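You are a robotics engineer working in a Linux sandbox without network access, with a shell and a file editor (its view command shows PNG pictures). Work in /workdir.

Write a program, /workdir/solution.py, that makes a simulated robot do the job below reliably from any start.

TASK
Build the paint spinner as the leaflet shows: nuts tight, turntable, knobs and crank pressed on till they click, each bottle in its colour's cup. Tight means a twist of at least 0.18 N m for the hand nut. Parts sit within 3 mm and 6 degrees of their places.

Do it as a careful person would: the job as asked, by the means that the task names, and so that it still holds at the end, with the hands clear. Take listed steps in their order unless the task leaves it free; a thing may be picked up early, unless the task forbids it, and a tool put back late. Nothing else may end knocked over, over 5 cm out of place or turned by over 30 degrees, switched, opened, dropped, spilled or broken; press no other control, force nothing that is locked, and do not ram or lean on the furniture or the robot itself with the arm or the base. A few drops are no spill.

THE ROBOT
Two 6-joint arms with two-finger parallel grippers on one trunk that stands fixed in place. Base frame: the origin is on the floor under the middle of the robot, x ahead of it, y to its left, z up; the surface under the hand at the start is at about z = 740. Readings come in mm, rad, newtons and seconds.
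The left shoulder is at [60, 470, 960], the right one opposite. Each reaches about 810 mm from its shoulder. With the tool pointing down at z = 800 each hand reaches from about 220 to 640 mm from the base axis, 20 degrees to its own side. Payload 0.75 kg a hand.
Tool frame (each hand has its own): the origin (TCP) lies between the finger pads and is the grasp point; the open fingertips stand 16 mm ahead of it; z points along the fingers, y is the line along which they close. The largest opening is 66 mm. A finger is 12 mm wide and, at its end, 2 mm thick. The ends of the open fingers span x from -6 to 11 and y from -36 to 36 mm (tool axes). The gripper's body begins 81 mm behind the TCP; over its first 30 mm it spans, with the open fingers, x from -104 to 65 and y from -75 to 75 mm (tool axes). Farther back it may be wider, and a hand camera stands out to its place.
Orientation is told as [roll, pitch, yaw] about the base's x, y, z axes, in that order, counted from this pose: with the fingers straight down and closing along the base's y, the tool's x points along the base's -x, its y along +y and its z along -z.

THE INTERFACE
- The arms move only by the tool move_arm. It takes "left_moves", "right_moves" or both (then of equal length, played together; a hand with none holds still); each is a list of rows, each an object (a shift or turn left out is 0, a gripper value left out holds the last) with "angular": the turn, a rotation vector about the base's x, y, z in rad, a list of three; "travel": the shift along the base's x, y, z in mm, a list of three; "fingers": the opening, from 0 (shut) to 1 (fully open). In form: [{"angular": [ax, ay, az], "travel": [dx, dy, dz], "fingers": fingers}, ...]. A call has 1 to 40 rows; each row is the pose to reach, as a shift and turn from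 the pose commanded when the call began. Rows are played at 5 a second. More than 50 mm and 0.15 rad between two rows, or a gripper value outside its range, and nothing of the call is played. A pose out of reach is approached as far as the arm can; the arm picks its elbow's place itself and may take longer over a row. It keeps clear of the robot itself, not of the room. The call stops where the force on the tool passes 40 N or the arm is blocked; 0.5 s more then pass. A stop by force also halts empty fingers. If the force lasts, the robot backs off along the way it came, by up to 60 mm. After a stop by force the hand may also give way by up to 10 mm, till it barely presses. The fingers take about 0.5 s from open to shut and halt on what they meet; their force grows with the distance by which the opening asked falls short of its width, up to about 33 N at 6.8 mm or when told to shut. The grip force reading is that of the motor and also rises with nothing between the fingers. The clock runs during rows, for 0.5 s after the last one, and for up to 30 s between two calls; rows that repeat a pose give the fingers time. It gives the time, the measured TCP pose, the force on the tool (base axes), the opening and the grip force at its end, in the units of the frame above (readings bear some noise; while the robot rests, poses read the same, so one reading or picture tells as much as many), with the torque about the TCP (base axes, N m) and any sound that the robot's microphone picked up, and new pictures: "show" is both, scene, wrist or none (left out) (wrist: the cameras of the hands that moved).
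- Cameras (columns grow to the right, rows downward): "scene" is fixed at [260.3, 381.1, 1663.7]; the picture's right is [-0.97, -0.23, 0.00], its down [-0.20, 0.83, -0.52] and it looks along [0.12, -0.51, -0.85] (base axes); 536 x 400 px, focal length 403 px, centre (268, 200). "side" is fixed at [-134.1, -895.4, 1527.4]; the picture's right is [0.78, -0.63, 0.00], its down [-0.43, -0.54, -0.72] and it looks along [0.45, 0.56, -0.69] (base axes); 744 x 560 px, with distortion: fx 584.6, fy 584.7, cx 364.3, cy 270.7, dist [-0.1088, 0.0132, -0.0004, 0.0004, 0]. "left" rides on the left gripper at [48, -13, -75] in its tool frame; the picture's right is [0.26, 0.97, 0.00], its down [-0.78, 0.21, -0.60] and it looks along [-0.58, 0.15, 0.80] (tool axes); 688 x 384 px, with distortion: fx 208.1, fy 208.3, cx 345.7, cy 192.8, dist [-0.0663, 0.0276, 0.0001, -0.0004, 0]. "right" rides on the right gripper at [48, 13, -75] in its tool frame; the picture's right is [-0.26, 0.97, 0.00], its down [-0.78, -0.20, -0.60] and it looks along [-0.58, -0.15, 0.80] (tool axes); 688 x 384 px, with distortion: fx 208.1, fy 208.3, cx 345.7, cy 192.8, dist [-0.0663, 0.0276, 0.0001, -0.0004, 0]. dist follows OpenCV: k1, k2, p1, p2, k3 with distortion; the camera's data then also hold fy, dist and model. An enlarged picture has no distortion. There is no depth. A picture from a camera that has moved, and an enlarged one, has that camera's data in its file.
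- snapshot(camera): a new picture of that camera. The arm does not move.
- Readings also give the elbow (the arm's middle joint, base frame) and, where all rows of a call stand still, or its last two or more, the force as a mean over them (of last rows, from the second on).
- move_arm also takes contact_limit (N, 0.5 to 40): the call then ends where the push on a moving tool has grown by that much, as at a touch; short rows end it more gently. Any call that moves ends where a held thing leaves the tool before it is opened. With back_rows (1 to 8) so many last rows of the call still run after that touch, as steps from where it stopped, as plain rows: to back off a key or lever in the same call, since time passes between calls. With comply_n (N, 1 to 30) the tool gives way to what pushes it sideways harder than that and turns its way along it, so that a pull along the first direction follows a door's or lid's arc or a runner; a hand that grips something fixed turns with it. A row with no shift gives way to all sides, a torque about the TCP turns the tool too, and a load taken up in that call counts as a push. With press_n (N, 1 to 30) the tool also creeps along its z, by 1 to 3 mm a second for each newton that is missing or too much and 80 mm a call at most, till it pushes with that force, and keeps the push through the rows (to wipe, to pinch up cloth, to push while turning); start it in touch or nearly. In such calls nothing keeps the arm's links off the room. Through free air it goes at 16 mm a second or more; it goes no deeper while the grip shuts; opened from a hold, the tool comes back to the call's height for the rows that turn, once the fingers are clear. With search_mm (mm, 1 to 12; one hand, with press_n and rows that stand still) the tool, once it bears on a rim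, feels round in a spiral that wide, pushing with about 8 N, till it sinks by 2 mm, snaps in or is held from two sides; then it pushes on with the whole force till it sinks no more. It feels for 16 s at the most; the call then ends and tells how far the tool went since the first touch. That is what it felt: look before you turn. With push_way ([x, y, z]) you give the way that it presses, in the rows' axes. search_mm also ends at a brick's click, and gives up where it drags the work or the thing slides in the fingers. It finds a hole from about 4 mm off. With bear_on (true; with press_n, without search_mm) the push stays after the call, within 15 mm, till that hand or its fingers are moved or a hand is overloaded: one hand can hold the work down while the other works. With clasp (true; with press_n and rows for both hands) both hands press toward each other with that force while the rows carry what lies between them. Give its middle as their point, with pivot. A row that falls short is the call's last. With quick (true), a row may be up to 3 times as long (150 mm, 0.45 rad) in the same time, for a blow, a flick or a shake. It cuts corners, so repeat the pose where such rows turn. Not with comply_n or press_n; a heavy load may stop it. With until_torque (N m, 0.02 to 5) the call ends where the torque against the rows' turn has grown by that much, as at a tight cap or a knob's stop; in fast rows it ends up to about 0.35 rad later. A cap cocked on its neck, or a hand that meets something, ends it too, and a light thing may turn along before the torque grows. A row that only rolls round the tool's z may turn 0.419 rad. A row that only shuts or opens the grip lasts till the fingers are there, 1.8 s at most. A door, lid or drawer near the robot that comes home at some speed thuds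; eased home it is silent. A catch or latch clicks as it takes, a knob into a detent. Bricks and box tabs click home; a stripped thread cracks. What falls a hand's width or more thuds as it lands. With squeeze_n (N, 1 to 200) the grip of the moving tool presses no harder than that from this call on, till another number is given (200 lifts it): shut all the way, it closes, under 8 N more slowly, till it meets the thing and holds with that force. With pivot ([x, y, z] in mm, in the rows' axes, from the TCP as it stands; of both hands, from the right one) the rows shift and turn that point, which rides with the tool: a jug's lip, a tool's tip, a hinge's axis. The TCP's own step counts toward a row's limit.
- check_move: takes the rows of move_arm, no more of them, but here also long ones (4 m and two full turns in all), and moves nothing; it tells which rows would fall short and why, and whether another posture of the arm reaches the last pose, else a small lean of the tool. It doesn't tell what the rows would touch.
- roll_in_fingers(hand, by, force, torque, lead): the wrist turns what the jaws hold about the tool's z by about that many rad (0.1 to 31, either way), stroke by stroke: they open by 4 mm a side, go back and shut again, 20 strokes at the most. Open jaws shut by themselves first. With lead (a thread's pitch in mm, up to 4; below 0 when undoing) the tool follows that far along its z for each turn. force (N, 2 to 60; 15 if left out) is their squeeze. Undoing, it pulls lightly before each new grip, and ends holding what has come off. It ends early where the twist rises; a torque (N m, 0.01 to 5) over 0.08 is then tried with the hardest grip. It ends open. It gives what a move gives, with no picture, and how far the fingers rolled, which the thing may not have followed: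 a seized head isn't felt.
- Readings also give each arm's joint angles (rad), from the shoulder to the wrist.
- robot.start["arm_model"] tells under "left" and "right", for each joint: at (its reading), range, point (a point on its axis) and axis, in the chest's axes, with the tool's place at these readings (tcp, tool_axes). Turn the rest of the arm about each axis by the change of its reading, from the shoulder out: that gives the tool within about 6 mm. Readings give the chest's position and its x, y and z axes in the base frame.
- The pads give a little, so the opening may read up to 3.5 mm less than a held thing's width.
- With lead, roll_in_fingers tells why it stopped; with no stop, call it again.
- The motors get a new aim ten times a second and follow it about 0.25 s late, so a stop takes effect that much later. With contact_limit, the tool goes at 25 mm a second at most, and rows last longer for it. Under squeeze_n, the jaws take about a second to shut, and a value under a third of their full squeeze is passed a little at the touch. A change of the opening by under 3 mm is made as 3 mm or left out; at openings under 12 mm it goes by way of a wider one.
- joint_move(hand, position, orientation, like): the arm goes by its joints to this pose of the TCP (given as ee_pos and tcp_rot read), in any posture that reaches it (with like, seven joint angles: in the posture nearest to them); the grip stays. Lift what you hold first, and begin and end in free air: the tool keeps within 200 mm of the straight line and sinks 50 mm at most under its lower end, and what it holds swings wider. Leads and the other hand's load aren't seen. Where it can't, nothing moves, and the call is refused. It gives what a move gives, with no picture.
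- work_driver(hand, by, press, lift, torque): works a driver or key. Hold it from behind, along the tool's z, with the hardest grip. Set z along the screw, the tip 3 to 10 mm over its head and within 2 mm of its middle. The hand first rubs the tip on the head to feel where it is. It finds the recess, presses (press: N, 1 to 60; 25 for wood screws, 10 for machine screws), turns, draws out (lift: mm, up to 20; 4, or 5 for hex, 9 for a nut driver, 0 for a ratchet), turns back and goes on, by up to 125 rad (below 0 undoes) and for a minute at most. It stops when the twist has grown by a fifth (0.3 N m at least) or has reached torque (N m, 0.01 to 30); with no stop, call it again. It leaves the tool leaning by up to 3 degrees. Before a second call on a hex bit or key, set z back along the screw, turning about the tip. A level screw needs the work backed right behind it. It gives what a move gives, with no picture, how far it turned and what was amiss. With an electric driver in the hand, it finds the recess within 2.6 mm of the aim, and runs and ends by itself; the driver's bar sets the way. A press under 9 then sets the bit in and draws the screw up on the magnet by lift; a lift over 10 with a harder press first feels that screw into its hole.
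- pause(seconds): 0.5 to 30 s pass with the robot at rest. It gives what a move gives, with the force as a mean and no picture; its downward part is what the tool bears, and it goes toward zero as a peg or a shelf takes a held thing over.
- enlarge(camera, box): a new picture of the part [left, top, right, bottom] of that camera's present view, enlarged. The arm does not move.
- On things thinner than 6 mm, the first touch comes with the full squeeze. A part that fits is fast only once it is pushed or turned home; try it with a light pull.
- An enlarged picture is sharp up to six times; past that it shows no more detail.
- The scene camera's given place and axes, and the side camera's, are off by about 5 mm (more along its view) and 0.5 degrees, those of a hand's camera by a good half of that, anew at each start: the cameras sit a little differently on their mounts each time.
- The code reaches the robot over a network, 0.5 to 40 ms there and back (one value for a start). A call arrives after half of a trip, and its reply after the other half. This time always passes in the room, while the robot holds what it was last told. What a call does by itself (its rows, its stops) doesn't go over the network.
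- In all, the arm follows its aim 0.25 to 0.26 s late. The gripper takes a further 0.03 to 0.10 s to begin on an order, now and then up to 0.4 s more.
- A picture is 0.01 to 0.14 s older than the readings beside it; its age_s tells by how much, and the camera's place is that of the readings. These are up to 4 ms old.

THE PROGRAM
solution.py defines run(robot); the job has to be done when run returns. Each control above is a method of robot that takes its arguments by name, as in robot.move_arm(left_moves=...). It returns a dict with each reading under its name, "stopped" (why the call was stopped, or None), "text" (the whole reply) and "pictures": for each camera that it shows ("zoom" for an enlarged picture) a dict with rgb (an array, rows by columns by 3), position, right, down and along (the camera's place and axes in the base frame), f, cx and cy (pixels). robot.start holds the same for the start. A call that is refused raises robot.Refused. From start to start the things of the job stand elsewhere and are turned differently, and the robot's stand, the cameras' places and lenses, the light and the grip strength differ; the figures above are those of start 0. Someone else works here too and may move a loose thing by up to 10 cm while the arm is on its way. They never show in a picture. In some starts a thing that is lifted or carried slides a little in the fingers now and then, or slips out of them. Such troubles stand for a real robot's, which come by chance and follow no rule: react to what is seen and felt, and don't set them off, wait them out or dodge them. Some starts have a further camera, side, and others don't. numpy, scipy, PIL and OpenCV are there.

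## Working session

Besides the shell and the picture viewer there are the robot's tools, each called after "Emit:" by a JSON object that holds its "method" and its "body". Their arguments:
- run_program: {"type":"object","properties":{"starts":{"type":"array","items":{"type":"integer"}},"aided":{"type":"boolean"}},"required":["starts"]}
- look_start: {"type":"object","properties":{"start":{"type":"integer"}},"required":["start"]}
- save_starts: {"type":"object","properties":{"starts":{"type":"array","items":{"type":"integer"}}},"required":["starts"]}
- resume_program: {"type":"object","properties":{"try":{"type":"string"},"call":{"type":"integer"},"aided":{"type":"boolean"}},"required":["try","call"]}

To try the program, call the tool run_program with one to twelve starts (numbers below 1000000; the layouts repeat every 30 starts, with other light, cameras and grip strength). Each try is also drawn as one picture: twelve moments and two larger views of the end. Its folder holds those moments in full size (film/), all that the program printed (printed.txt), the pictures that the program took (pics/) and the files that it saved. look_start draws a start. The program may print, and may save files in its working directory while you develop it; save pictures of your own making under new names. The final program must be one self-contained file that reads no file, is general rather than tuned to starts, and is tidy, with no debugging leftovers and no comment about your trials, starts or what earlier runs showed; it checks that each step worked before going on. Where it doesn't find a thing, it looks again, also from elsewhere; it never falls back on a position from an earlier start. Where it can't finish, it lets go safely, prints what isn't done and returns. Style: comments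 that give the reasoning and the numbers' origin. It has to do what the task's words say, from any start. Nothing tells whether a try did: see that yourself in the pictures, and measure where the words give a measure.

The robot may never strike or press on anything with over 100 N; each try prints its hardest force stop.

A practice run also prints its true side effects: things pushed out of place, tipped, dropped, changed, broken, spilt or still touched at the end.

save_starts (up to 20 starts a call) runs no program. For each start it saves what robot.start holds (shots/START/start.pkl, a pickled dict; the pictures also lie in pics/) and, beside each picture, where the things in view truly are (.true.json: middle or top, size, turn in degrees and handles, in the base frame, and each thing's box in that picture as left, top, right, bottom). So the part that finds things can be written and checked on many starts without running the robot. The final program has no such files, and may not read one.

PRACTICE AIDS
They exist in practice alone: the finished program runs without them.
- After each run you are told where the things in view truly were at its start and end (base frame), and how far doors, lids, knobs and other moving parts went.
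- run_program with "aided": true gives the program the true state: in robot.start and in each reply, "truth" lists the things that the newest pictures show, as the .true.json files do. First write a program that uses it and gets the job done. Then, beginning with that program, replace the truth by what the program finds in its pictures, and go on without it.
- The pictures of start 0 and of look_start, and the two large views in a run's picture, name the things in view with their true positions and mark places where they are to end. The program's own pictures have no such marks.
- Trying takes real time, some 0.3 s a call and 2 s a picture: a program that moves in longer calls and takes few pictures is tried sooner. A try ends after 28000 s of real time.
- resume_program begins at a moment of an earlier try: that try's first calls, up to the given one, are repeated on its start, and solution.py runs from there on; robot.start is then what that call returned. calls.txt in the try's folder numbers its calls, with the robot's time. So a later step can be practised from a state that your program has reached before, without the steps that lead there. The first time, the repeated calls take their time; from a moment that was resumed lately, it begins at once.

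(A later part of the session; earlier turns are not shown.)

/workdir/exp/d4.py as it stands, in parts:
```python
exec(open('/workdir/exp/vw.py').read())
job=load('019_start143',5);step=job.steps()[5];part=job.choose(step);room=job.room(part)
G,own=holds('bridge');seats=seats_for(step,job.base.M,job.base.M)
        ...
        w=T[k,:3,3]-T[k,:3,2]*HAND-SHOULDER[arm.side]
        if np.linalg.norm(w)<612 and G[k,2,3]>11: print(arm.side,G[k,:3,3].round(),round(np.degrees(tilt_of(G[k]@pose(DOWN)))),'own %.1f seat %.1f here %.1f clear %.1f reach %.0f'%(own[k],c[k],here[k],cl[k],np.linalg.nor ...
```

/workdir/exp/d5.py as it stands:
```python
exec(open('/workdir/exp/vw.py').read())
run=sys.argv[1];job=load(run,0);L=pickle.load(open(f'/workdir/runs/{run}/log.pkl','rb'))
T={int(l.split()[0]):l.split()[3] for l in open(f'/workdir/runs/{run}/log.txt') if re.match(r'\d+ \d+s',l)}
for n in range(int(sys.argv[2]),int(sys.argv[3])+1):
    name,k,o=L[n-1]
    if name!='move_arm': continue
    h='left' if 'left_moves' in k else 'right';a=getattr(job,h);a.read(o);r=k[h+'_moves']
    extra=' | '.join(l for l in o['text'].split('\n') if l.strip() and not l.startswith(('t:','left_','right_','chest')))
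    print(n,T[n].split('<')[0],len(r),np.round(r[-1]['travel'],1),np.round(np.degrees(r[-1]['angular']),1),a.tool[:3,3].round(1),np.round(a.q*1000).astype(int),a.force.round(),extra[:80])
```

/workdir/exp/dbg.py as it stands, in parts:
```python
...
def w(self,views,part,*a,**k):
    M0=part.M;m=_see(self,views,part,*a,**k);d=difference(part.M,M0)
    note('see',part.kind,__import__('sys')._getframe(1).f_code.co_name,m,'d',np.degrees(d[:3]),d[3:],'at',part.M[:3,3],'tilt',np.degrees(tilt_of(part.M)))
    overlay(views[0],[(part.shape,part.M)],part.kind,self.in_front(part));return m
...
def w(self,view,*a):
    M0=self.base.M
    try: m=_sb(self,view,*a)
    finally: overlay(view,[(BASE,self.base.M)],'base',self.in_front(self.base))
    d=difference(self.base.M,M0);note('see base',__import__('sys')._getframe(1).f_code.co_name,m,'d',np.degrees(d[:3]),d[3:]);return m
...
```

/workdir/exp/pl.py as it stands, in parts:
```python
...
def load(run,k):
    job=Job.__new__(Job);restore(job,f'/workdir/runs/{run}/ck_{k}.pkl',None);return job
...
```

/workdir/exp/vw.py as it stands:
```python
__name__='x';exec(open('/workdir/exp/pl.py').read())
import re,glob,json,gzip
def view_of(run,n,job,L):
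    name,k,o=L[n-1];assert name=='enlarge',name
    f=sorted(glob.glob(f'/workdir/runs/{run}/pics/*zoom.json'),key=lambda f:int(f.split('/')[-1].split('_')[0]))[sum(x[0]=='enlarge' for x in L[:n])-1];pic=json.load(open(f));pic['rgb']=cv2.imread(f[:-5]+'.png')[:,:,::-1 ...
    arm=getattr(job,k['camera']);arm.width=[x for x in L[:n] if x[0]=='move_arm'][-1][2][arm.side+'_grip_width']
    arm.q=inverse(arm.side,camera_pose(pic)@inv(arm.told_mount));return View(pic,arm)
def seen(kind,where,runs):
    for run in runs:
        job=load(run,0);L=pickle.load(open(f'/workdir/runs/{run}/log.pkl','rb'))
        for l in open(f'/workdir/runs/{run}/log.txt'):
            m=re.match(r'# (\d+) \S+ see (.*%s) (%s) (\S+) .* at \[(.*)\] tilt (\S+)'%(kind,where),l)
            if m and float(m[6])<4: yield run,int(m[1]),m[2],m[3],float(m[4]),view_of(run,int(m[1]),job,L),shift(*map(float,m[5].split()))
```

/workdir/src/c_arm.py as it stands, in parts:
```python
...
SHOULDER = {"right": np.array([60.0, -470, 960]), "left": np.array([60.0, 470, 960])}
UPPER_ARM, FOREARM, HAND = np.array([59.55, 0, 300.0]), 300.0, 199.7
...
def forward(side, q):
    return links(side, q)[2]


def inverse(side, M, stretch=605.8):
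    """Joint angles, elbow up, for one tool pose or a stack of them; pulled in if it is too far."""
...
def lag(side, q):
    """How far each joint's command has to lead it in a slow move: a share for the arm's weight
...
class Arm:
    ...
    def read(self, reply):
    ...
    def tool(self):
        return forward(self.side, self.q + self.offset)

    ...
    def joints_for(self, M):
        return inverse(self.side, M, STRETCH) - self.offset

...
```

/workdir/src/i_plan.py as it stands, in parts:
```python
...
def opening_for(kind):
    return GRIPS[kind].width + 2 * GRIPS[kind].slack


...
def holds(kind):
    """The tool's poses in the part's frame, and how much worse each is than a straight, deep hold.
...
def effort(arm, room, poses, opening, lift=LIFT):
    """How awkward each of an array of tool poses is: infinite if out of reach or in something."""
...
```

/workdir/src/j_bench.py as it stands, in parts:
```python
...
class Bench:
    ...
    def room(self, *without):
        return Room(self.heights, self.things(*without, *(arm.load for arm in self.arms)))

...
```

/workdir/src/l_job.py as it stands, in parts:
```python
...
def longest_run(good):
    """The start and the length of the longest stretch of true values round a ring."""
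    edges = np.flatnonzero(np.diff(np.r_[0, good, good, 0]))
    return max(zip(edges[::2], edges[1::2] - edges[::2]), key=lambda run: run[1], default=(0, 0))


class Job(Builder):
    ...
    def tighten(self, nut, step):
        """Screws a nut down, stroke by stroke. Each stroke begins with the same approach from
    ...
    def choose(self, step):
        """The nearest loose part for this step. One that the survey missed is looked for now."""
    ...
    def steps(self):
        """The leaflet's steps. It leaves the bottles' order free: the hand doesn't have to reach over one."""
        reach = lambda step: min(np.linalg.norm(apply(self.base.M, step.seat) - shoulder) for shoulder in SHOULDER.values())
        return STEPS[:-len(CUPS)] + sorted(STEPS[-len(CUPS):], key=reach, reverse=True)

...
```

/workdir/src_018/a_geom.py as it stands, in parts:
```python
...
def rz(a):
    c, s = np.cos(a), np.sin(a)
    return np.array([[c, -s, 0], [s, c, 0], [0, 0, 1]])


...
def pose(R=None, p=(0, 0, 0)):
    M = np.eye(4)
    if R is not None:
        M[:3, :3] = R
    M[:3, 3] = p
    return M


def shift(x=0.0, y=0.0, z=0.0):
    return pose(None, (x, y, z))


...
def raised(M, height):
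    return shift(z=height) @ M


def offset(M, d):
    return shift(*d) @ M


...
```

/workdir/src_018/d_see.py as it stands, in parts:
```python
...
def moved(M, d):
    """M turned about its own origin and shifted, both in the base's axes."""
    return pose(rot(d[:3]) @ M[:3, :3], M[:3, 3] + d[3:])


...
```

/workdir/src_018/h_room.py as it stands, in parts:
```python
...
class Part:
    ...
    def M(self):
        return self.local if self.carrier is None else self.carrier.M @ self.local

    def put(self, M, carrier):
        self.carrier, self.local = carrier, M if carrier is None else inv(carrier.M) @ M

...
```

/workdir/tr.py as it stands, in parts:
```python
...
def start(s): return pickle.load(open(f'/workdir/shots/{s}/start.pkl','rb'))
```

```bash
cd /workdir && cat > exp/d6.py <<'E'
exec(open('/workdir/exp/vw.py').read())
out=[]
for r in sorted(glob.glob('/workdir/runs/01[89]_start*')):
    run=r.split('/')[-1];job=load(run,0);L=pickle.load(open(r+'/log.pkl','rb'))
    T={int(l.split()[0]):l.split()[3] for l in open(r+'/log.txt') if re.match(r'\d+ \d+s',l)}
    prev=None;D=[];E=[]
    for n,(name,k,o) in enumerate(L,1):
        if name!='move_arm' or 'right_moves' not in k: prev=None;continue
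        a=job.right;a.read(o);ja=np.delete(np.array(o['right_joint angles']),2)
        E.append(np.r_[a.q-ja,a.q[2]])
        if prev is not None and T[n].startswith('fingers<tighten') and T[n-1].startswith('tighten'): D.append(np.r_[a.q-prev[0],a.tool[:3,3]-prev[1],a.q[2]])
        prev=a.q,a.tool[:3,3]
    D=np.array(D);E=np.array(E)
    if len(D):
        far=D[:,-1]<0.8;e=E[E[:,-1]<0.8]
        print(run[4:],far.sum(),'far',(np.sqrt((D[far,:9]**2).mean(0))*np.r_[[1000]*6,1,1,1]).round(1) if far.any() else '','near',(np.sqrt((D[~far,:9]**2).mean(0))*np.r_[[1000]*6,1,1,1]).round(1)[[1,2,8]] if (~far).any() else '','q-ja',(e[:,1:3].mean(0)*1000).round(),(e[:,1:3].std(0)*1000).round())
E
python3 exp/d6.py 2>&1| sed -E 's/ +/ /g' | grep start | head -30
```

```text
start54 0 far near [2.3 2.9 1.3] q-ja [-0. 0.] [1. 3.]
start55 18 far [1.7 4.3 4.9 1.8 9.3 2.7 1.5 0.5 2.5] near [2.1 2.3 1.2] q-ja [-0. 1.] [2. 3.]
start56 15 far [1.2 4.6 8.5 2.4 8.4 3.7 1.4 0.7 2.8] near [1.3 3. 0.8] q-ja [ 0. -0.] [2. 4.]
start57 0 far near [2.6 3.4 1.4] q-ja [-0. 1.] [2. 4.]
start59 0 far near [1.7 3.9 1.6] q-ja [-1. 2.] [2. 4.]
start62 25 far [ 2.3 6.1 10.2 6.5 8.4 5.2 1.5 1.4 2.7] near [1.3 2.8 0.9] q-ja [-0. 0.] [2. 3.]
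start66 0 far near [2.1 2.7 1.1] q-ja [-0. 0.] [2. 4.]
start69 1 far [0.5 3.3 4.2 2.3 5.2 4.3 0.5 0.2 3.1] near [3.5 4.2 2.2] q-ja [ 0. -0.] [1. 2.]
start70 24 far [ 1.8 4.9 10. 4.1 8.1 3.6 1.1 0.8 3.6] near [2.2 2.8 1.3] q-ja [-0. 1.] [2. 5.]
start80 0 far near [1.4 5.3 1.6] q-ja [-0. 1.] [2. 3.]
start81 0 far near [1.7 2.7 1.1] q-ja [-1. 1.] [2. 4.]
start126 49 far [ 2.2 5.3 12.7 7.3 11.3 6.5 1.2 1.3 3.1] near [2.4 3.6 1.5] q-ja [-0. 1.] [2. 3.]
start63 48 far [2.6 4.4 7.6 6.6 7.2 6. 0.8 1.9 1.9] near [1.6 3.2 1. ] q-ja [-0. 1.] [1. 3.]
start67 20 far [1.6 5.5 9.8 3.1 8.1 2.4 1. 0.9 2.5] near [3.4 3.9 1.9] q-ja [-0. 0.] [3. 5.]
start71 0 far near [2.2 2.1 1. ] q-ja [-1. 2.] [1. 2.]
start74 33 far [ 2.2 7.4 12.7 4. 10.4 5.5 1.3 1. 3. ] near [1.9 2.5 0.9] q-ja [-0. 1.] [2. 4.]
start78 79 far [ 1.7 3.6 11.7 5.4 8. 5.9 1.1 1. 3.3] near [2.1 3.5 1.4] q-ja [0. 0.] [2. 3.]
start82 0 far near [2.2 5.4 1.8] q-ja [-0. 0.] [2. 3.]
start88 15 far [1. 6.4 8. 3.6 9.2 3.8 1.2 0.6 2.6] near [1.8 1.8 0.8] q-ja [-0. 0.] [2. 4.]
start92 21 far [ 1.9 6.2 13.3 4.8 9.8 5.1 1.3 1.2 2.8] near [2. 2.2 0.9] q-ja [-0. 1.] [2. 3.]
start96 35 far [2.1 5.1 9. 6.4 9.7 5.6 1.2 1.2 3.4] near [1.1 3.4 0.9] q-ja [-0. 1.] [2. 3.]
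```

```bash
cd /workdir && cat > exp/nt.py <<'E'
import re,sys,numpy as np
on=False;out=[]
for l in open(f'/workdir/runs/{sys.argv[1]}/log.txt'):
    m=re.search(r'CHECKPOINT (\d+)',l)
    if m: on=m[1]==sys.argv[2]
    if not on: continue
    m=re.match(r'(\d+) \S+ . fingers<tighten.* p\[(.*?)\] F\[(.*?)\].* w(\S+) g(\d+)',l)
    if m: last='%s %s w%s'%(m[1],' '.join('%.0f'%float(x) for x in m[2].split()),m[4])
    m=re.match(r'# \d+ \S+ see base tighten \S+ d \[.*?\] \[(.*?)\]',l)
    if m: b=' '.join('%.0f'%float(x) for x in m[1].split())
    if ' mishap ' in l and l[0]=='#': out.append(last+(' LEFT' if 'left the' in l else ' MISS')+f' b({b})')
    if ' stroke ' in l and l[0]=='#': out.append(last+' '+l.split()[4]+f' b({b})')
    if ' wrench ' in l and l[0]=='#': out.append(last+' W'+l.split()[4]+' '+l.split()[-1])
for k in range(0,len(out),4): print(' | '.join(out[k:k+4]))
E
python3 exp/nt.py 019_start78 7; echo; python3 exp/nt.py 019_start67 6
```

```text
577 651 -129 809 w25.1 1.40 b(0 0 -0) | 588 655 -120 827 w24.4 LEFT b(-0 -1 1) | 599 654 -124 814 w25.0 2.79 b(0 1 -1) | 610 654 -123 824 w25.3 4.19 b(-0 -1 1)
620 653 -126 817 w25.4 5.59 b(0 -0 0) | 631 657 -125 832 w0.0 MISS b(-1 -1 0) | 641 653 -126 810 w25.4 6.98 b(1 1 -1) | 649 653 -125 814 w25.2 8.38 b(0 1 -0)
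659 654 -122 816 w25.4 9.77 b(0 0 0) | 669 654 -124 818 w25.2 11.17 b(0 1 -0) | 680 653 -124 810 w25.4 12.57 b(-0 -1 1) | 691 653 -126 810 w25.4 13.96 b(1 2 -0)
701 652 -128 809 w25.4 15.36 b(-0 -2 1) | 711 652 -126 810 w25.4 16.76 b(-0 0 -0) | 721 653 -126 812 w25.3 18.15 b(-0 -0 0) | 729 652 -126 809 w25.4 19.55 b(1 0 0)
739 653 -126 810 w25.4 20.94 b(-0 -0 -0) | 747 654 -123 813 w24.8 LEFT b(0 1 0) | 757 653 -124 811 w25.4 22.34 b(0 0 -0) | 767 653 -126 811 w25.3 23.74 b(-1 -1 1)
777 654 -124 813 w25.3 25.13 b(1 1 -1) | 785 658 -119 825 w0.0 MISS b(0 0 0) | 794 655 -119 822 w25.1 26.53 b(-0 1 0) | 805 655 -119 818 w25.4 27.93 b(0 1 -1)
815 654 -120 819 w25.7 29.32 b(0 -1 -0) | 824 658 -119 824 w0.0 MISS b(0 2 -0) | 833 654 -123 817 w25.3 30.72 b(-0 -2 1) | 842 656 -118 828 w0.0 MISS b(0 0 -0)
851 657 -119 825 w10.9 LEFT b(-1 -0 -1) | 858 658 -120 829 w0.0 MISS b(1 1 0) | 865 662 -117 838 w0.0 MISS b(0 0 -0) | 872 658 -118 831 w0.0 MISS b(-0 -1 0)
879 656 -119 824 w0.0 MISS b(-0 1 -0) | 888 654 -122 817 w25.0 32.11 b(0 0 -0) | 897 654 -120 815 w25.4 33.51 b(-0 -1 0) | 907 661 -119 832 w0.0 MISS b(1 1 -1)
914 654 -121 818 w25.3 34.91 b(-0 -0 0) | 925 658 -116 839 w0.0 MISS b(-0 -1 1) | 934 655 -120 820 w24.8 36.30 b(1 1 -0) | 944 656 -120 822 w24.1 LEFT b(-0 1 -0)
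955 661 -118 838 w0.0 MISS b(-0 -1 0) | 962 654 -123 812 w24.8 37.70 b(0 -0 -0) | 972 660 -116 838 w0.0 MISS b(-0 1 -1) | 981 658 -120 826 w0.0 MISS b(-0 -1 1)
990 658 -121 823 w0.0 MISS b(0 1 -1) | 1000 656 -119 819 w25.0 39.10 b(0 -0 0) | 1009 658 -121 824 w0.0 MISS b(-0 1 -1) | 1019 660 -115 844 w0.0 MISS b(-0 -0 1)
1026 659 -117 833 w0.0 MISS b(0 1 -0) | 1034 660 -116 835 w0.0 MISS b(-0 -1 0) | 1043 656 -119 823 w0.0 MISS b(-0 0 -0) | 1052 658 -119 826 w0.0 MISS b(0 0 -0)
1059 655 -121 814 w25.0 LEFT b(0 -1 0) | 1067 659 -120 828 w0.0 MISS b(-0 -0 0) | 1077 657 -118 826 w0.0 MISS b(-0 1 -0) | 1086 655 -120 820 w24.7 40.49 b(1 1 -0)
1096 656 -120 826 w0.0 MISS b(-1 -3 0) | 1105 656 -119 835 w0.0 MISS b(1 3 -0) | 1115 652 -113 829 w0.0 MISS b(1 2 -0) | 1125 654 -116 838 w0.0 MISS b(1 0 -0)
1133 661 -116 836 w0.0 MISS b(-1 -1 0) | 1142 654 -117 827 w0.0 MISS b(0 0 -0) | 1152 653 -116 827 w0.0 MISS b(-1 -1 1) | 1159 657 -116 830 w0.0 MISS b(0 0 -0)
1169 654 -116 833 w0.0 MISS b(0 -0 -0) | 1179 654 -117 823 w0.0 MISS b(1 1 -0) | 1189 652 -113 830 w0.0 MISS b(-0 -0 0) | 1199 654 -118 829 w0.0 MISS b(-0 -0 0)
1208 654 -117 822 w0.0 MISS b(0 -0 -1) | 1216 657 -112 835 w0.0 MISS b(-1 0 1) | 1224 656 -116 833 w0.0 MISS b(0 0 -1) | 1234 656 -117 833 w0.0 MISS b(0 0 0)
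1244 654 -119 824 w0.0 MISS b(-0 -0 0) | 1254 653 -117 825 w0.0 MISS b(0 0 -0) | 1264 654 -116 828 w0.0 MISS b(1 0 -0) | 1274 653 -116 824 w0.0 MISS b(-1 -1 1)
1281 658 -116 829 w0.0 MISS b(0 0 -1) | 1291 653 -118 829 w0.0 MISS b(0 1 0) | 1300 656 -118 826 w0.0 MISS b(-0 -1 0)

368 480 -52 811 w25.3 4.60 b(0 1 1) | 378 480 -52 813 w25.3 LEFT b(-0 -0 0) | 386 482 -52 811 w25.1 9.20 b(-0 0 -1) | 395 484 -52 810 w24.4 13.80 b(1 0 1)
404 482 -52 813 w24.8 LEFT b(-0 -0 0) | 412 481 -51 812 w25.3 LEFT b(-1 -0 -2) | 420 481 -51 809 w25.3 LEFT b(1 0 1) | 428 482 -51 809 w24.8 18.40 b(1 1 2)
440 485 -51 818 w24.6 23.00 b(-1 -0 -1) | 461 489 -65 820 w0.0 MISS b(-2 -1 -1) | 471 484 -51 807 w24.8 27.60 b(3 2 2) | 491 490 -68 819 w0.0 MISS b(-3 -2 -2)
501 483 -51 807 w25.5 32.20 b(2 2 -0) | 512 484 -50 809 w25.1 33.35 b(0 -0 -0) | 521 483 -50 814 w24.6 W0.40 ] | 550 481 -54 804 w24.2 W0.42 0.15]
578 484 -50 815 w24.6 W0.24 0.37]
```

```bash
cd /workdir && cat > exp/d7.py <<'E'
exec(open('/workdir/exp/vw.py').read())
def reckon(run,side='right'):
    job=load(run,0);L=pickle.load(open(f'/workdir/runs/{run}/log.pkl','rb'));a=getattr(job,side)
    T={int(l.split()[0]):l.split()[3] for l in open(f'/workdir/runs/{run}/log.txt') if re.match(r'\d+ \d+s',l)}
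    s=pickle.load(open('/workdir/shots/%d/start.pkl'%(int(run.split('start')[1])%30),'rb'));C=None
    for n,(name,k,o) in enumerate(L,1):
        if name!='move_arm': continue
        a.read(o)
        if side+'_moves' not in k: continue
        r=k[side+'_moves'][-1]
        if C is None or o['stopped']: C=forward(side,a.q+.75*lag(side,a.q)[0])
        else: C=moved(C,np.r_[r['angular'],r['travel']])
        if 'press_n' in k: C=forward(side,inverse(side,C)+a.q-last)
        last=a.q
        yield n,T[n],C,a.q,a,o,k
if len(sys.argv)>3:
  for n,t,C,q,a,o,k in reckon(sys.argv[1]):
    if int(sys.argv[2])<=n<=int(sys.argv[3]) and (len(sys.argv)<5 or sys.argv[4] in t and k['right_moves'][-1].get('fingers')==0):
        w=lambda M:np.linalg.norm(M[:3,3]-M[:3,2]*HAND-SHOULDER['right'])
        print(n,t.split('<')[0],'stretch %.1f %.1f'%(w(C),w(forward('right',q))),np.round((inverse('right',C)-q)*1000),np.round(q[1:3],2),'STOP' if o['stopped'] else '')
E
python3 exp/d7.py 019_start78 420 1310 fingers | sed -E 's/ +/ /g' | awk 'NR%3==0' | head -40
```

```text
447 fingers stretch 464.6 461.3 [ -6. -4. -17. 13. 41. -12.] [0.57 1.61] 
475 fingers stretch 460.4 460.2 [-4. -3. -1. 4. 2. 2.] [0.57 1.61] 
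577 fingers stretch 586.0 591.7 [ 5. -39. 80. 20. -59. -31.] [1.16 0.63] 
610 fingers stretch 592.3 593.3 [ -2. -19. 16. 11. -21. -11.] [1.15 0.6 ] 
641 fingers stretch 591.7 591.4 [ 2. -11. -6. 7. -6. -0.] [1.15 0.63] 
669 fingers stretch 593.6 593.7 [ 6. -10. 2. 2. -5. -3.] [1.16 0.6 ] 
701 fingers stretch 590.8 591.3 [ 1. -17. 7. 7. -10. 1.] [1.15 0.64] 
729 fingers stretch 592.5 592.2 [ 3. -4. -5. 5. 2. 1.] [1.16 0.62] 
757 fingers stretch 593.5 594.7 [ 0. -19. 20. 7. -19. -12.] [1.18 0.58] 
785 fingers stretch 596.8 597.7 [ 2. -5. 17. 9. -11. -8.] [1.18 0.53] 
815 fingers stretch 596.7 596.7 [ -3. 6. 0. 5. -10. -6.] [1.18 0.54] 
842 fingers stretch 596.7 597.9 [ 1. 5. 25. 13. -19. -16.] [1.18 0.52] 
865 fingers stretch 599.0 599.3 [ 1. 15. 7. -1. -8. 0.] [1.18 0.49] 
888 fingers stretch 597.2 596.5 [ 1. 5. -14. -3. -6. 3.] [1.18 0.55] 
914 fingers stretch 596.6 596.4 [-1. 1. -3. 3. -3. -8.] [1.18 0.55] 
944 fingers stretch 597.6 597.3 [-3. 12. -6. -6. -4. -0.] [1.18 0.53] 
972 fingers stretch 597.5 599.5 [ 2. -4. 44. 14. -28. -26.] [1.18 0.49] 
1000 fingers stretch 596.9 596.4 [ 5. -12. -8. -9. -0. 1.] [1.18 0.55] 
1026 fingers stretch 599.2 598.4 [ 0. 41. -17. -5. 3. 6.] [1.18 0.51] 
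1052 fingers stretch 597.5 597.3 [ 1. 6. -4. -2. -1. 1.] [1.18 0.53] 
1077 fingers stretch 600.2 597.5 [ 3. 65. -60. -13. 20. 26.] [1.18 0.53] 
1105 fingers stretch 606.7 599.7 [ -2. 196. -259. -25. 73. 61.] [1.19 0.48] 
1133 fingers stretch 637.0 599.2 [ -10. 306. -271. -2. 73. 26.] [1.18 0.49] 
1159 fingers stretch 659.0 598.6 [ -14. 348. -284. 13. 41. -11.] [1.19 0.51] 
1189 fingers stretch 698.0 598.3 [ -30. 413. -290. 12. 42. -18.] [1.18 0.51] 
1216 fingers stretch 726.4 599.1 [ -22. 445. -273. 8. 48. -30.] [1.19 0.5 ] 
1244 fingers stretch 766.7 597.6 [ -18. 530. -305. 27. 57. -61.] [1.18 0.53] 
1274 fingers stretch 812.6 597.7 [ -18. 595. -302. 46. 31. -100.] [1.18 0.52] 
1300 fingers stretch 838.2 597.7 [ -26. 631. -302. 48. 24. -101.] [1.18 0.52] 
```

```bash
cd /workdir && cat > exp/d8.py <<'E'
exec(open('/workdir/exp/d7.py').read())
for s in (0,18):
    m=pickle.load(open(f'/workdir/shots/{s}/start.pkl','rb'))['arm_model']['right'];print([j['range'] for j in m['joints']])
L=pickle.load(open(f'/workdir/runs/019_start78/log.pkl','rb'));print(L[1298][2]['text'][:1200])
for r in sorted(glob.glob('/workdir/runs/01[89]_start*')):
    run=r.split('/')[-1];w=lambda M:np.linalg.norm(M[:3,3]-M[:3,2]*HAND-SHOULDER['right'])
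    R=np.array([(q[1],q[2],w(C),w(C)-w(forward('right',q)),a.offset[1],a.offset[2]) for n,t,C,q,a,o,k in reckon(run)])
    print(run[4:],'off1 %.3f off2 %.3f'%tuple(R[0,4:]),'max q1 %.3f true %.3f'%(R[:,0].max(),R[:,0].max()+R[0,4]),'min q2 %.2f'%R[:,1].min(),'max cmd stretch %.0f'%R[:,2].max())
E
python3 exp/d8.py | cut -c1-200 | head -50
```

```text
Traceback (most recent call last):
  File "/workdir/exp/d8.py", line 1, in <module>
    exec(open('/workdir/exp/d7.py').read())
    ~~~~^^^^^^^^^^^^^^^^^^^^^^^^^^^^^^^^^^^
  File "<string>", line 1, in <module>
  File "<string>", line 1, in <module>
  File "<string>", line 2, in <module>
  File "<string>", line 8, in <module>
  File "scipy/spatial/_ckdtree.pyx", line 11, in init scipy.spatial._ckdtree
  File "/workdir/exp/nt.py", line 3, in <module>
    for l in open(f'/workdir/runs/{sys.argv[1]}/log.txt'):
                                   ~~~~~~~~^^^
IndexError: list index out of range
```

```bash
cd /workdir && mv exp/nt.py exp/nuts1.py; rm -rf exp/__pycache__/nt.*; python3 exp/d8.py 2>&1 | cut -c1-200 | tail -48
```

```text
Traceback (most recent call last):
  File "/workdir/exp/d8.py", line 3, in <module>
    m=pickle.load(open(f'/workdir/shots/{s}/start.pkl','rb'))['arm_model']['right'];print([j['range'] for j in m['joints']])
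                                                                                                               ~^^^^^^^^^^
KeyError: 'joints'
```

```bash
cd /workdir && sed -i "s/print(\[j\['range'\] for j in m\['joints'\]\])/print(m['range'] if 'range' in m else m)/" exp/d8.py; python3 exp/d8.py 2>&1 | cut -c1-200 | tail -48
```

```text
[[-3.05433, 3.05433], [-1.81514, 1.22173], [0.0, 0.0], [0.03491, 3.10669], [-3.05433, 3.05433], [-1.8326, 2.19911], [-3.05433, 3.05433]]
[[-3.05433, 3.05433], [-1.81514, 1.22173], [0.0, 0.0], [0.03491, 3.10669], [-3.05433, 3.05433], [-1.8326, 2.19911], [-3.05433, 3.05433]]
t: 2063.5
left_ee_pos: [259.1, 585.5, 1104.4]
left_tcp_rot: [0.026, -0.145, 0.515]
left_force: [-0.4, 0.0, 0.3]
left_moment: [-0.01, 0.0, 0.01]
left_grip_width: 66.0
left_finger_force: 0.0
left_joint angles: [-0.501, -0.51, 0.0, 1.909, -0.028, 1.599, 0.012]
left_elbow: [-23.0, 425.0, 1250.9]
right_ee_pos: [666.1, -117.1, 830.4]
right_tcp_rot: [-0.089, -0.765, 1.309]
right_force: [-7.5, -4.4, 4.0]
right_moment: [0.05, -0.03, -0.03]
right_grip_width: 37.0
right_finger_force: 0.0
right_joint angles: [0.386, 1.183, 0.0, 0.534, 0.658, 0.944, -1.152]
right_elbow: [337.9, -357.0, 1018.0]
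right hand out of reach, approached as far as the arm can: row 8 (row 8: joint 2 at its end (1 is at the shoulder); short by 5.0 mm and 0.0 rad)
right joints allow a turn about the tool's z of: [4.189, -1.745]
chest position: [-0.3, 0.0, 959.8]
chest axes: [[1.0, 0.0, 0.0], [0.0, 1.0, 0.0], [0.0, 0.0, 1.0]]
start54 off1 0.003 off2 -0.006 max q1 1.112 true 1.115 min q2 0.39 max cmd stretch 601
start55 off1 0.003 off2 -0.004 max q1 1.130 true 1.133 min q2 0.37 max cmd stretch 603
start56 off1 0.001 off2 -0.005 max q1 1.173 true 1.174 min q2 0.22 max cmd stretch 608
start57 off1 0.002 off2 -0.001 max q1 1.141 true 1.143 min q2 0.32 max cmd stretch 603
start59 off1 -0.000 off2 -0.007 max q1 1.091 true 1.091 min q2 0.39 max cmd stretch 606
start62 off1 -0.001 off2 -0.000 max q1 1.197 true 1.196 min q2 0.31 max cmd stretch 606
start66 off1 -0.006 off2 -0.000 max q1 1.211 true 1.205 min q2 0.32 max cmd stretch 675
start69 off1 0.004 off2 -0.002 max q1 1.133 true 1.137 min q2 0.36 max cmd stretch 604
start70 off1 -0.002 off2 -0.001 max q1 1.211 true 1.210 min q2 0.26 max cmd stretch 608
start80 off1 -0.002 off2 0.005 max q1 1.114 true 1.111 min q2 0.28 max cmd stretch 609
start81 off1 0.002 off2 -0.008 max q1 1.123 true 1.125 min q2 0.38 max cmd stretch 606
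start83 off1 0.008 off2 -0.015 max q1 1.215 true 1.223 min q2 0.35 max cmd stretch 609
start113 off1 0.007 off2 -0.014 max q1 0.999 true 1.006 min q2 0.42 max cmd stretch 605
start126 off1 -0.006 off2 -0.000 max q1 1.220 true 1.214 min q2 0.29 max cmd stretch 607
start143 off1 0.007 off2 -0.015 max q1 1.117 true 1.123 min q2 0.43 max cmd stretch 606
start63 off1 -0.000 off2 -0.005 max q1 1.192 true 1.192 min q2 0.34 max cmd stretch 606
start67 off1 0.003 off2 -0.004 max q1 1.219 true 1.222 min q2 0.22 max cmd stretch 694
start71 off1 -0.002 off2 0.005 max q1 1.011 true 1.008 min q2 0.37 max cmd stretch 604
start74 off1 -0.003 off2 0.004 max q1 1.176 true 1.173 min q2 0.34 max cmd stretch 607
start78 off1 -0.002 off2 0.004 max q1 1.188 true 1.187 min q2 0.37 max cmd stretch 838
start82 off1 0.005 off2 -0.006 max q1 1.141 true 1.146 min q2 0.23 max cmd stretch 608
start88 off1 -0.002 off2 0.005 max q1 1.198 true 1.196 min q2 0.27 max cmd stretch 608
start92 off1 -0.001 off2 -0.003 max q1 1.213 true 1.213 min q2 0.27 max cmd stretch 605
start96 off1 -0.004 off2 -0.001 max q1 1.221 true 1.217 min q2 0.31 max cmd stretch 606
```

```bash
cd /workdir && cat > exp/d9.py <<'E'
exec(open('/workdir/exp/d7.py').read())
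import collections
for r in sorted(glob.glob('/workdir/runs/01[6789]_start*')):
    run=r.split('/')[-1];R=[];C_=collections.Counter();G=[]
    try:
      for n,t,C,q,a,o,k in reckon(run):
        m=re.search(r'out of reach.*\(row \d+: (.*?)[(;]',o['text'])
        if m: C_[m[1].strip()[:22]]+=1
        if m and 'joint 2' in m[1]: R.append(q[1])
        if t.startswith('tighten<') and k['right_moves'][-1]['travel'][2]<0 and q[1]>1.12: G.append(q[1])
    except Exception as e: continue
    if R or G: print(run[5:],dict(C_),np.percentile(R,[0,25,50,75,100]).round(3)*1000 if R else '','nut',np.percentile(G,[0,50,100]).round(3)*1000 if G else '')
E
python3 exp/d9.py 2>&1| sed -E 's/ +/ /g' | cut -c1-210 | head -40
```

```text
tart32 {'joint 5 at its end': 1} nut [1127. 1149. 1168.]
tart33 {} nut [1121. 1128. 1140.]
tart44 {} nut [1122. 1133. 1149.]
tart48 {} nut [1123. 1144. 1158.]
tart53 {} nut [1126. 1146. 1171.]
tart56 {'joint 5 at its end': 1} nut [1124. 1124. 1126.]
tart62 {'joint 5 at its end': 1} nut [1125. 1137. 1155.]
tart83 {'joint 2 at its end': 1} [1211. 1211. 1211. 1211. 1211.] nut 
tart126 {} nut [1183. 1209. 1217.]
tart63 {} nut [1123. 1136. 1155.]
tart67 {'joint 2 at its end': 3, 'joint 6 at its end': 16, 'the arm is stretched': 3} [1199. 1200. 1201. 1203. 1204.] nut [1121. 1138. 1160.]
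tart74 {"the arm can't take tha": 1} nut [1122. 1135. 1176.]
tart78 {'joint 2 at its end': 37} [1181. 1183. 1184. 1184. 1187.] nut [1141. 1183. 1188.]
tart88 {'joint 5 at its end': 2} nut [1123. 1126. 1130.]
tart92 {'joint 5 at its end': 1} nut [1134. 1147. 1171.]
tart96 {} nut [1184. 1201. 1214.]
```

```bash
cd /workdir && python3 exp/d5.py 019_start67 366 424 | grep -E "run_down|fingers|tighten" | sed -E 's/ +/ /g; s/right joints allow.*\] ?//' | head -34; grep -E "^(379|405|413|421) " runs/019_start67/log.txt | cut -c1-200; grep -E "^(538|537) " runs/019_start71/log.txt | cut -c1-200;  grep -E "^(489|490) " runs/019_start74/log.txt | cut -c1-200
```

```text
367 tighten 5 [ -2.8 -2.9 -38.9] [-1.6 1.5 0.1] [481.8 -50.9 816.1] [ 811 1121 519 -64 1507 -2291] [2. 2. 1.] 
368 fingers 1 [0. 0. 0.] [0. 0. 0.] [480.2 -51.6 810.9] [ 813 1123 532 -67 1499 -2289] [-2. -2. 1.] 
369 run_down 40 [-2.1 -2.2 -4.2] [-5. 4.8 96.1] [479.3 -50.7 803.9] [ 814 1148 505 -63 1510 2306] [2. 2. 3.] 
370 fingers 1 [0. 0. 0.] [0. 0. 0.] [477.8 -51.5 804.1] [ 814 1146 509 -62 1515 2312] [-2. -1. 2.] 
371 tighten 6 [ 3.9 4.1 47.6] [ 1.7 -1.6 -0.3] [479.1 -50.3 830.6] [ 814 1138 437 -62 1589 2314] [ 7. 8. -1.] 
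377 tighten 5 [0.5 2. 8.4] [ 1.1 -1.2 0.3] [480.2 -51.7 814.8] [ 814 1121 522 -70 1511 -2291] [ 6. 7. -0.] 
378 fingers 1 [0. 0. 0.] [0. 0. 0.] [480.2 -51.8 813.1] [ 814 1122 527 -70 1506 -2291] [ 8. 7. -0.] 
379 run_down 40 [-0.8 -0.8 -1.7] [-7.6 2.2 95.9] [480.9 -50.7 823.5] [ 815 1105 525 -74 1514 1212] [-1. -0. -1.] | stopped in ro
380 fingers 1 [0. 0. 0.] [0. 0. 0.] [481. -50.8 823.5] [ 815 1105 525 -74 1514 1211] [-0. -0. -0.] 
381 tighten 6 [ 1.8 1.9 45.7] [ 1.4 -1.3 -0.4] [481.1 -50.7 850.8] [ 815 1089 467 -74 1583 1209] [-0. -1. -3.] 
385 tighten 6 [ -3.6 -3.7 -41.3] [-1.8 1.7 0.3] [481.6 -50.7 813.6] [ 813 1127 514 -69 1508 -2289] [2. 2. 1.] 
386 fingers 1 [0. 0. 0.] [0. 0. 0.] [482.1 -52. 811.1] [ 811 1129 520 -69 1503 -2293] [-3. -3. 1.] 
387 run_down 40 [-1. -1.1 -2.1] [-5.1 4.8 96.2] [478.8 -49.9 804.2] [ 815 1145 510 -62 1506 2292] [0. 1. 0.] 
388 fingers 1 [0. 0. 0.] [0. 0. 0.] [478.6 -53.2 804.2] [ 813 1144 512 -66 1516 2302] [-4. -4. -0.] 
389 tighten 6 [ 2.4 2.5 48. ] [ 1.3 -1.3 -0.4] [480.2 -53.4 831.2] [ 810 1140 430 -65 1601 2302] [ 2. 2. -2.] 
394 tighten 6 [ 1.7 1. -16.5] [-0.2 -0. -0.4] [482. -49.7 811. ] [ 813 1131 515 -68 1499 -2286] [-6. -6. 0.] 
395 fingers 1 [0. 0. 0.] [0. 0. 0.] [483.7 -51.8 810. ] [ 811 1134 512 -73 1501 -2288] [-2. -3. 1.] 
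396 run_down 40 [-1.8 -1.9 -3.7] [-6.2 3.8 96.3] [478.5 -47.5 804. ] [ 821 1129 544 -70 1473 2304] [ 6. 7. -0.] 
397 fingers 1 [0. 0. 0.] [0. 0. 0.] [477.4 -50.5 804. ] [ 819 1125 550 -73 1482 2312] [-1. -1. -0.] 
398 tighten 6 [ 1.2 1.2 47.9] [ 1.5 -1.4 -0.2] [476.4 -52.3 827.1] [ 819 1103 516 -75 1546 2316] [-0. -0. -2.] 
403 tighten 6 [ 1.6 0.2 -17.1] [ 0.9 -0.2 0.1] [481.2 -50.8 812.7] [ 813 1121 529 -68 1497 -2293] [ 7. 8. -1.] 
404 fingers 1 [0. 0. 0.] [0. 0. 0.] [481.6 -51.8 813.4] [ 812 1112 545 -70 1488 -2294] [ 1. 2. -1.] 
405 run_down 40 [-2.4 -2.5 -5.1] [-7.7 2. 96.2] [485.3 -50. 826.8] [ 810 1113 498 -72 1518 -1292] [ 0. -1. 0.] | stopped in ro
406 fingers 1 [0. 0. 0.] [0. 0. 0.] [485.3 -50. 828.2] [ 810 1112 495 -72 1522 -1292] [-2. -3. -0.] 
407 tighten 6 [ 0.9 0.9 46.8] [ 1.4 -1.3 -0.3] [484.9 -50.2 854.6] [ 811 1079 472 -74 1567 -1294] [ 3. 4. -2.] 
411 tighten 6 [ 4.3 4.1 10. ] [ 2. -1.9 -0.3] [480.8 -51. 812.9] [ 815 1111 549 -72 1484 -2288] [ 7. 7. -1.] 
412 fingers 1 [0. 0. 0.] [0. 0. 0.] [480.8 -51.4 811.7] [ 815 1105 566 -75 1472 -2283] [ 5. 5. -1.] 
413 run_down 40 [-2.5 -2.6 -5.3] [-7.9 1.8 95.9] [483.5 -48.3 827.7] [ 812 1107 507 -64 1514 -663] [-3. -3. -0.] | stopped in ro
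414 fingers 1 [0. 0. 0.] [0. 0. 0.] [483.5 -48.3 827.7] [ 812 1107 507 -64 1514 -663] [-3. -3. -0.] 
415 tighten 6 [ 1.3 1.4 45.6] [ 1.4 -1.3 -0.3] [482.2 -49.8 851.1] [ 812 1077 489 -65 1561 -662] [-1. -1. -2.] 
419 tighten 6 [3.2 2.9 5.4] [ 1.8 -1.7 0.3] [481.4 -51.9 808.7] [ 811 1128 529 -67 1495 -2291] [ 6. 7. -1.] 
420 fingers 1 [0. 0. 0.] [0. 0. 0.] [481.2 -51.4 808.8] [ 812 1128 528 -68 1495 -2293] [ 1. 2. -2.] 
421 run_down 40 [0. 0. 0.1] [-7.6 1.5 96. ] [484.2 -48.2 825.1] [ 814 1121 488 -71 1521 72] [ 1. 1. -0.] | stopped in ro
422 fingers 1 [0. 0. 0.] [0. 0. 0.] [484.3 -48.1 825.1] [ 814 1122 487 -71 1522 72] [-1. -2. -0.] 
379 593s r run_down<tighten r40 [-0.8 -0.8 -1.7] p[480.9 -50.7 823.5] F[-1. -0. -1.] M[0.06 0.02 0.  ] w16.8 g0 {'until_torque': 0.12} stopped in row 31 (right hand): the held thing left the tool; the
405 671s r run_down<tighten r40 [-2.4 -2.5 -5.1] p[485.3 -50.  826.8] F[ 0. -1.  0.] M[-0.02  0.02 -0.02] w14.3 g0 {'until_torque': 0.12} stopped in row 10 (right hand): the held thing left the tool; 
413 685s r run_down<tighten r40 [-2.5 -2.6 -5.3] p[483.5 -48.3 827.7] F[-3. -3. -0.] M[ 0.09 -0.06  0.04] w0.7 g0 {'until_torque': 0.12} stopped in row 15 (right hand): the held thing left the tool; t
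421 702s r run_down<tighten r40 [0.  0.  0.1] p[484.2 -48.2 825.1] F[ 1.  1. -0.] M[ 0.05 -0.05  0.  ] w8.7 g0 {'until_torque': 0.12} stopped in row 22 (right hand): the held thing left the tool; the 
537 949s r fingers<tighten r1 [0. 0. 0.] p[ 532.6 -355.6  811. ] F[ 0. -0.  4.] M[-0.01  0.09  0.11] w25.5 g6   
538 957s r run_down<tighten r31 [3.9 7.6 1.4] p[ 540.8 -344.1  813.1] F[ 1. -0. -1.] M[ 0.05 -0.05  0.04] w0.0 g23 {'until_torque': 0.12} stopped in row 31 (right hand): the held thing left the tool; 
489 817s r tighten<<lambda> r4 [ 6.1  2.1 19.5] p[534.  -45.9 819.7] F[ 6.  5. -1.] M[-0.1   0.07  0.03] w36.9 g0   
490 820s r fingers<tighten r1 [0. 0. 0.] p[535.3 -45.2 826.6] F[ 3.  2. -0.] M[0.03 0.   0.02] w0.0 g25  stopped in row 1 (right hand): the held thing left the tool; the commanded pose is now the meas
```

```bash
cd /workdir && cat > exp/d10.py <<'E'
exec(open('/workdir/exp/vw.py').read())
for run,ck in (('019_start143',5),('019_start126',7),('019_start78',7),('019_start63',7),('019_start67',6),('019_start92',7)):
    job=load(run,ck);st=job.steps()
    if ck==5:
        b=job.choose(st[5]);b.put(job.base.M@shift(*st[5].seat),job.base);ck=7
    step=st[ck];nut=job.choose(step);seat=job.base.M@shift(*step.seat)
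    G, own = holds("nut");G, room = raised(G, 2.5) @ shift(x=1), job.room(nut);arm=job.right
    turns = np.array([pose(rz(a)) for a in np.radians(range(0, 360, 5))]);poses = (seat @ turns)[None] @ G[:, None]
    e=effort(arm, room, poses, opening_for("nut"), 40);q=arm.joints_for(poses.reshape(-1,4,4)).reshape(len(G),-1,6)
    print(run,'reach %.0f'%np.linalg.norm((seat[:3,3]-SHOULDER['right'])[:2]));seen_=set()
    for k in range(len(G)):
        lean=round(np.degrees(np.arctan2(G[k,0,2],-G[k,2,2])))
        a=[int(longest_run(g&(q[k,:,4]>.4))[1]-1)*5 for g in (e[k]<4.5,(e[k]<4.5)&(q[k,:,1]<1.16),e[k]<2.5,e[k]<1.5)]
        if a[0]>0 and lean not in seen_: seen_.add(lean);print('  ',lean,'own %.1f'%own[k],a,'minq1 %.2f'%q[k,:,1].min(),'q4 %.2f'%q[k,q[k,:,1].argmin(),4])
E
python3 exp/d10.py | head -60
```

```text
019_start143 reach 724
   -60 own 3.7 [10, 5, 10, 5] minq1 1.00 q4 0.04
   -50 own 2.3 [10, 10, 10, 5] minq1 1.04 q4 0.26
   -40 own 1.5 [5, 0, 0, -5] minq1 1.13 q4 0.62
   40 own 1.5 [35, 25, 25, 15] minq1 1.13 q4 0.62
   50 own 2.3 [10, 10, 10, 5] minq1 1.04 q4 0.26
   60 own 3.2 [10, 5, 5, 5] minq1 1.02 q4 0.03
019_start126 reach 698
   -60 own 3.2 [10, 5, 10, 5] minq1 0.95 q4 0.10
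   -50 own 2.3 [15, 10, 10, 10] minq1 0.95 q4 0.15
   -40 own 1.5 [25, 25, 20, 20] minq1 1.01 q4 0.48
   30 own 0.9 [20, 5, 0, -5] minq1 1.15 q4 0.87
   40 own 1.5 [70, 65, 65, 60] minq1 1.01 q4 0.48
   50 own 2.3 [20, 15, 15, 15] minq1 0.95 q4 0.15
   60 own 3.2 [15, 10, 15, 5] minq1 0.95 q4 0.10
019_start78 reach 689
   -60 own 3.2 [15, 15, 15, 5] minq1 0.92 q4 0.11
   -50 own 2.3 [15, 15, 15, 10] minq1 0.91 q4 0.09
   -40 own 1.5 [30, 30, 30, 25] minq1 0.96 q4 0.41
   -30 own 0.9 [15, 15, 5, 5] minq1 1.07 q4 0.77
   30 own 0.9 [50, 45, 40, 35] minq1 1.07 q4 0.77
   40 own 1.5 [80, 75, 80, 75] minq1 0.96 q4 0.41
   50 own 2.3 [20, 15, 15, 15] minq1 0.91 q4 0.09
   60 own 3.2 [15, 15, 15, 5] minq1 0.92 q4 0.11
019_start63 reach 692
   -60 own 3.7 [10, 5, 5, 5] minq1 0.91 q4 0.14
   -50 own 2.3 [5, 5, 5, 5] minq1 0.93 q4 0.15
   -40 own 1.5 [30, 25, 25, 25] minq1 0.97 q4 0.47
   -30 own 0.9 [10, 5, 0, -5] minq1 1.10 q4 0.84
   30 own 0.9 [40, 35, 30, 25] minq1 1.10 q4 0.84
   40 own 1.5 [75, 70, 75, 70] minq1 0.97 q4 0.47
   50 own 2.3 [20, 15, 15, 15] minq1 0.93 q4 0.15
   60 own 3.2 [10, 5, 5, 5] minq1 0.92 q4 0.13
019_start67 reach 593
   -60 own 3.2 [30, 30, 30, 25] minq1 0.70 q4 0.44
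   -50 own 2.3 [55, 50, 50, 50] minq1 0.66 q4 0.14
   -40 own 1.5 [60, 55, 55, 55] minq1 0.67 q4 0.15
   -30 own 0.9 [75, 75, 75, 70] minq1 0.70 q4 0.45
   -20 own 0.4 [75, 75, 70, 65] minq1 0.78 q4 0.76
   -10 own 0.1 [80, 80, 70, 60] minq1 0.90 q4 1.08
   0 own 0.1 [325, 325, -5, -5] minq1 1.11 q4 1.47
   10 own 0.1 [180, 180, 170, 160] minq1 0.90 q4 1.08
   20 own 0.4 [170, 170, 170, 160] minq1 0.78 q4 0.76
   30 own 0.9 [170, 170, 170, 160] minq1 0.70 q4 0.45
   40 own 1.5 [60, 55, 55, 55] minq1 0.67 q4 0.15
   50 own 2.3 [55, 50, 55, 50] minq1 0.66 q4 0.14
   60 own 3.2 [60, 60, 60, 50] minq1 0.70 q4 0.44
019_start92 reach 641
   -60 own 3.2 [40, 40, 40, 35] minq1 0.79 q4 0.32
   -50 own 2.3 [40, 35, 35, 35] minq1 0.77 q4 0.03
   -40 own 1.5 [45, 40, 40, 40] minq1 0.79 q4 0.29
   -30 own 0.9 [50, 50, 40, 40] minq1 0.85 q4 0.60
   -20 own 0.4 [30, 30, 30, 20] minq1 0.96 q4 0.94
   20 own 0.4 [90, 90, 90, 80] minq1 0.96 q4 0.94
   30 own 0.9 [120, 120, 115, 110] minq1 0.85 q4 0.60
   40 own 1.5 [45, 40, 40, 40] minq1 0.79 q4 0.29
   50 own 2.3 [40, 35, 35, 35] minq1 0.77 q4 0.03
   60 own 3.2 [40, 40, 40, 35] minq1 0.79 q4 0.32
```

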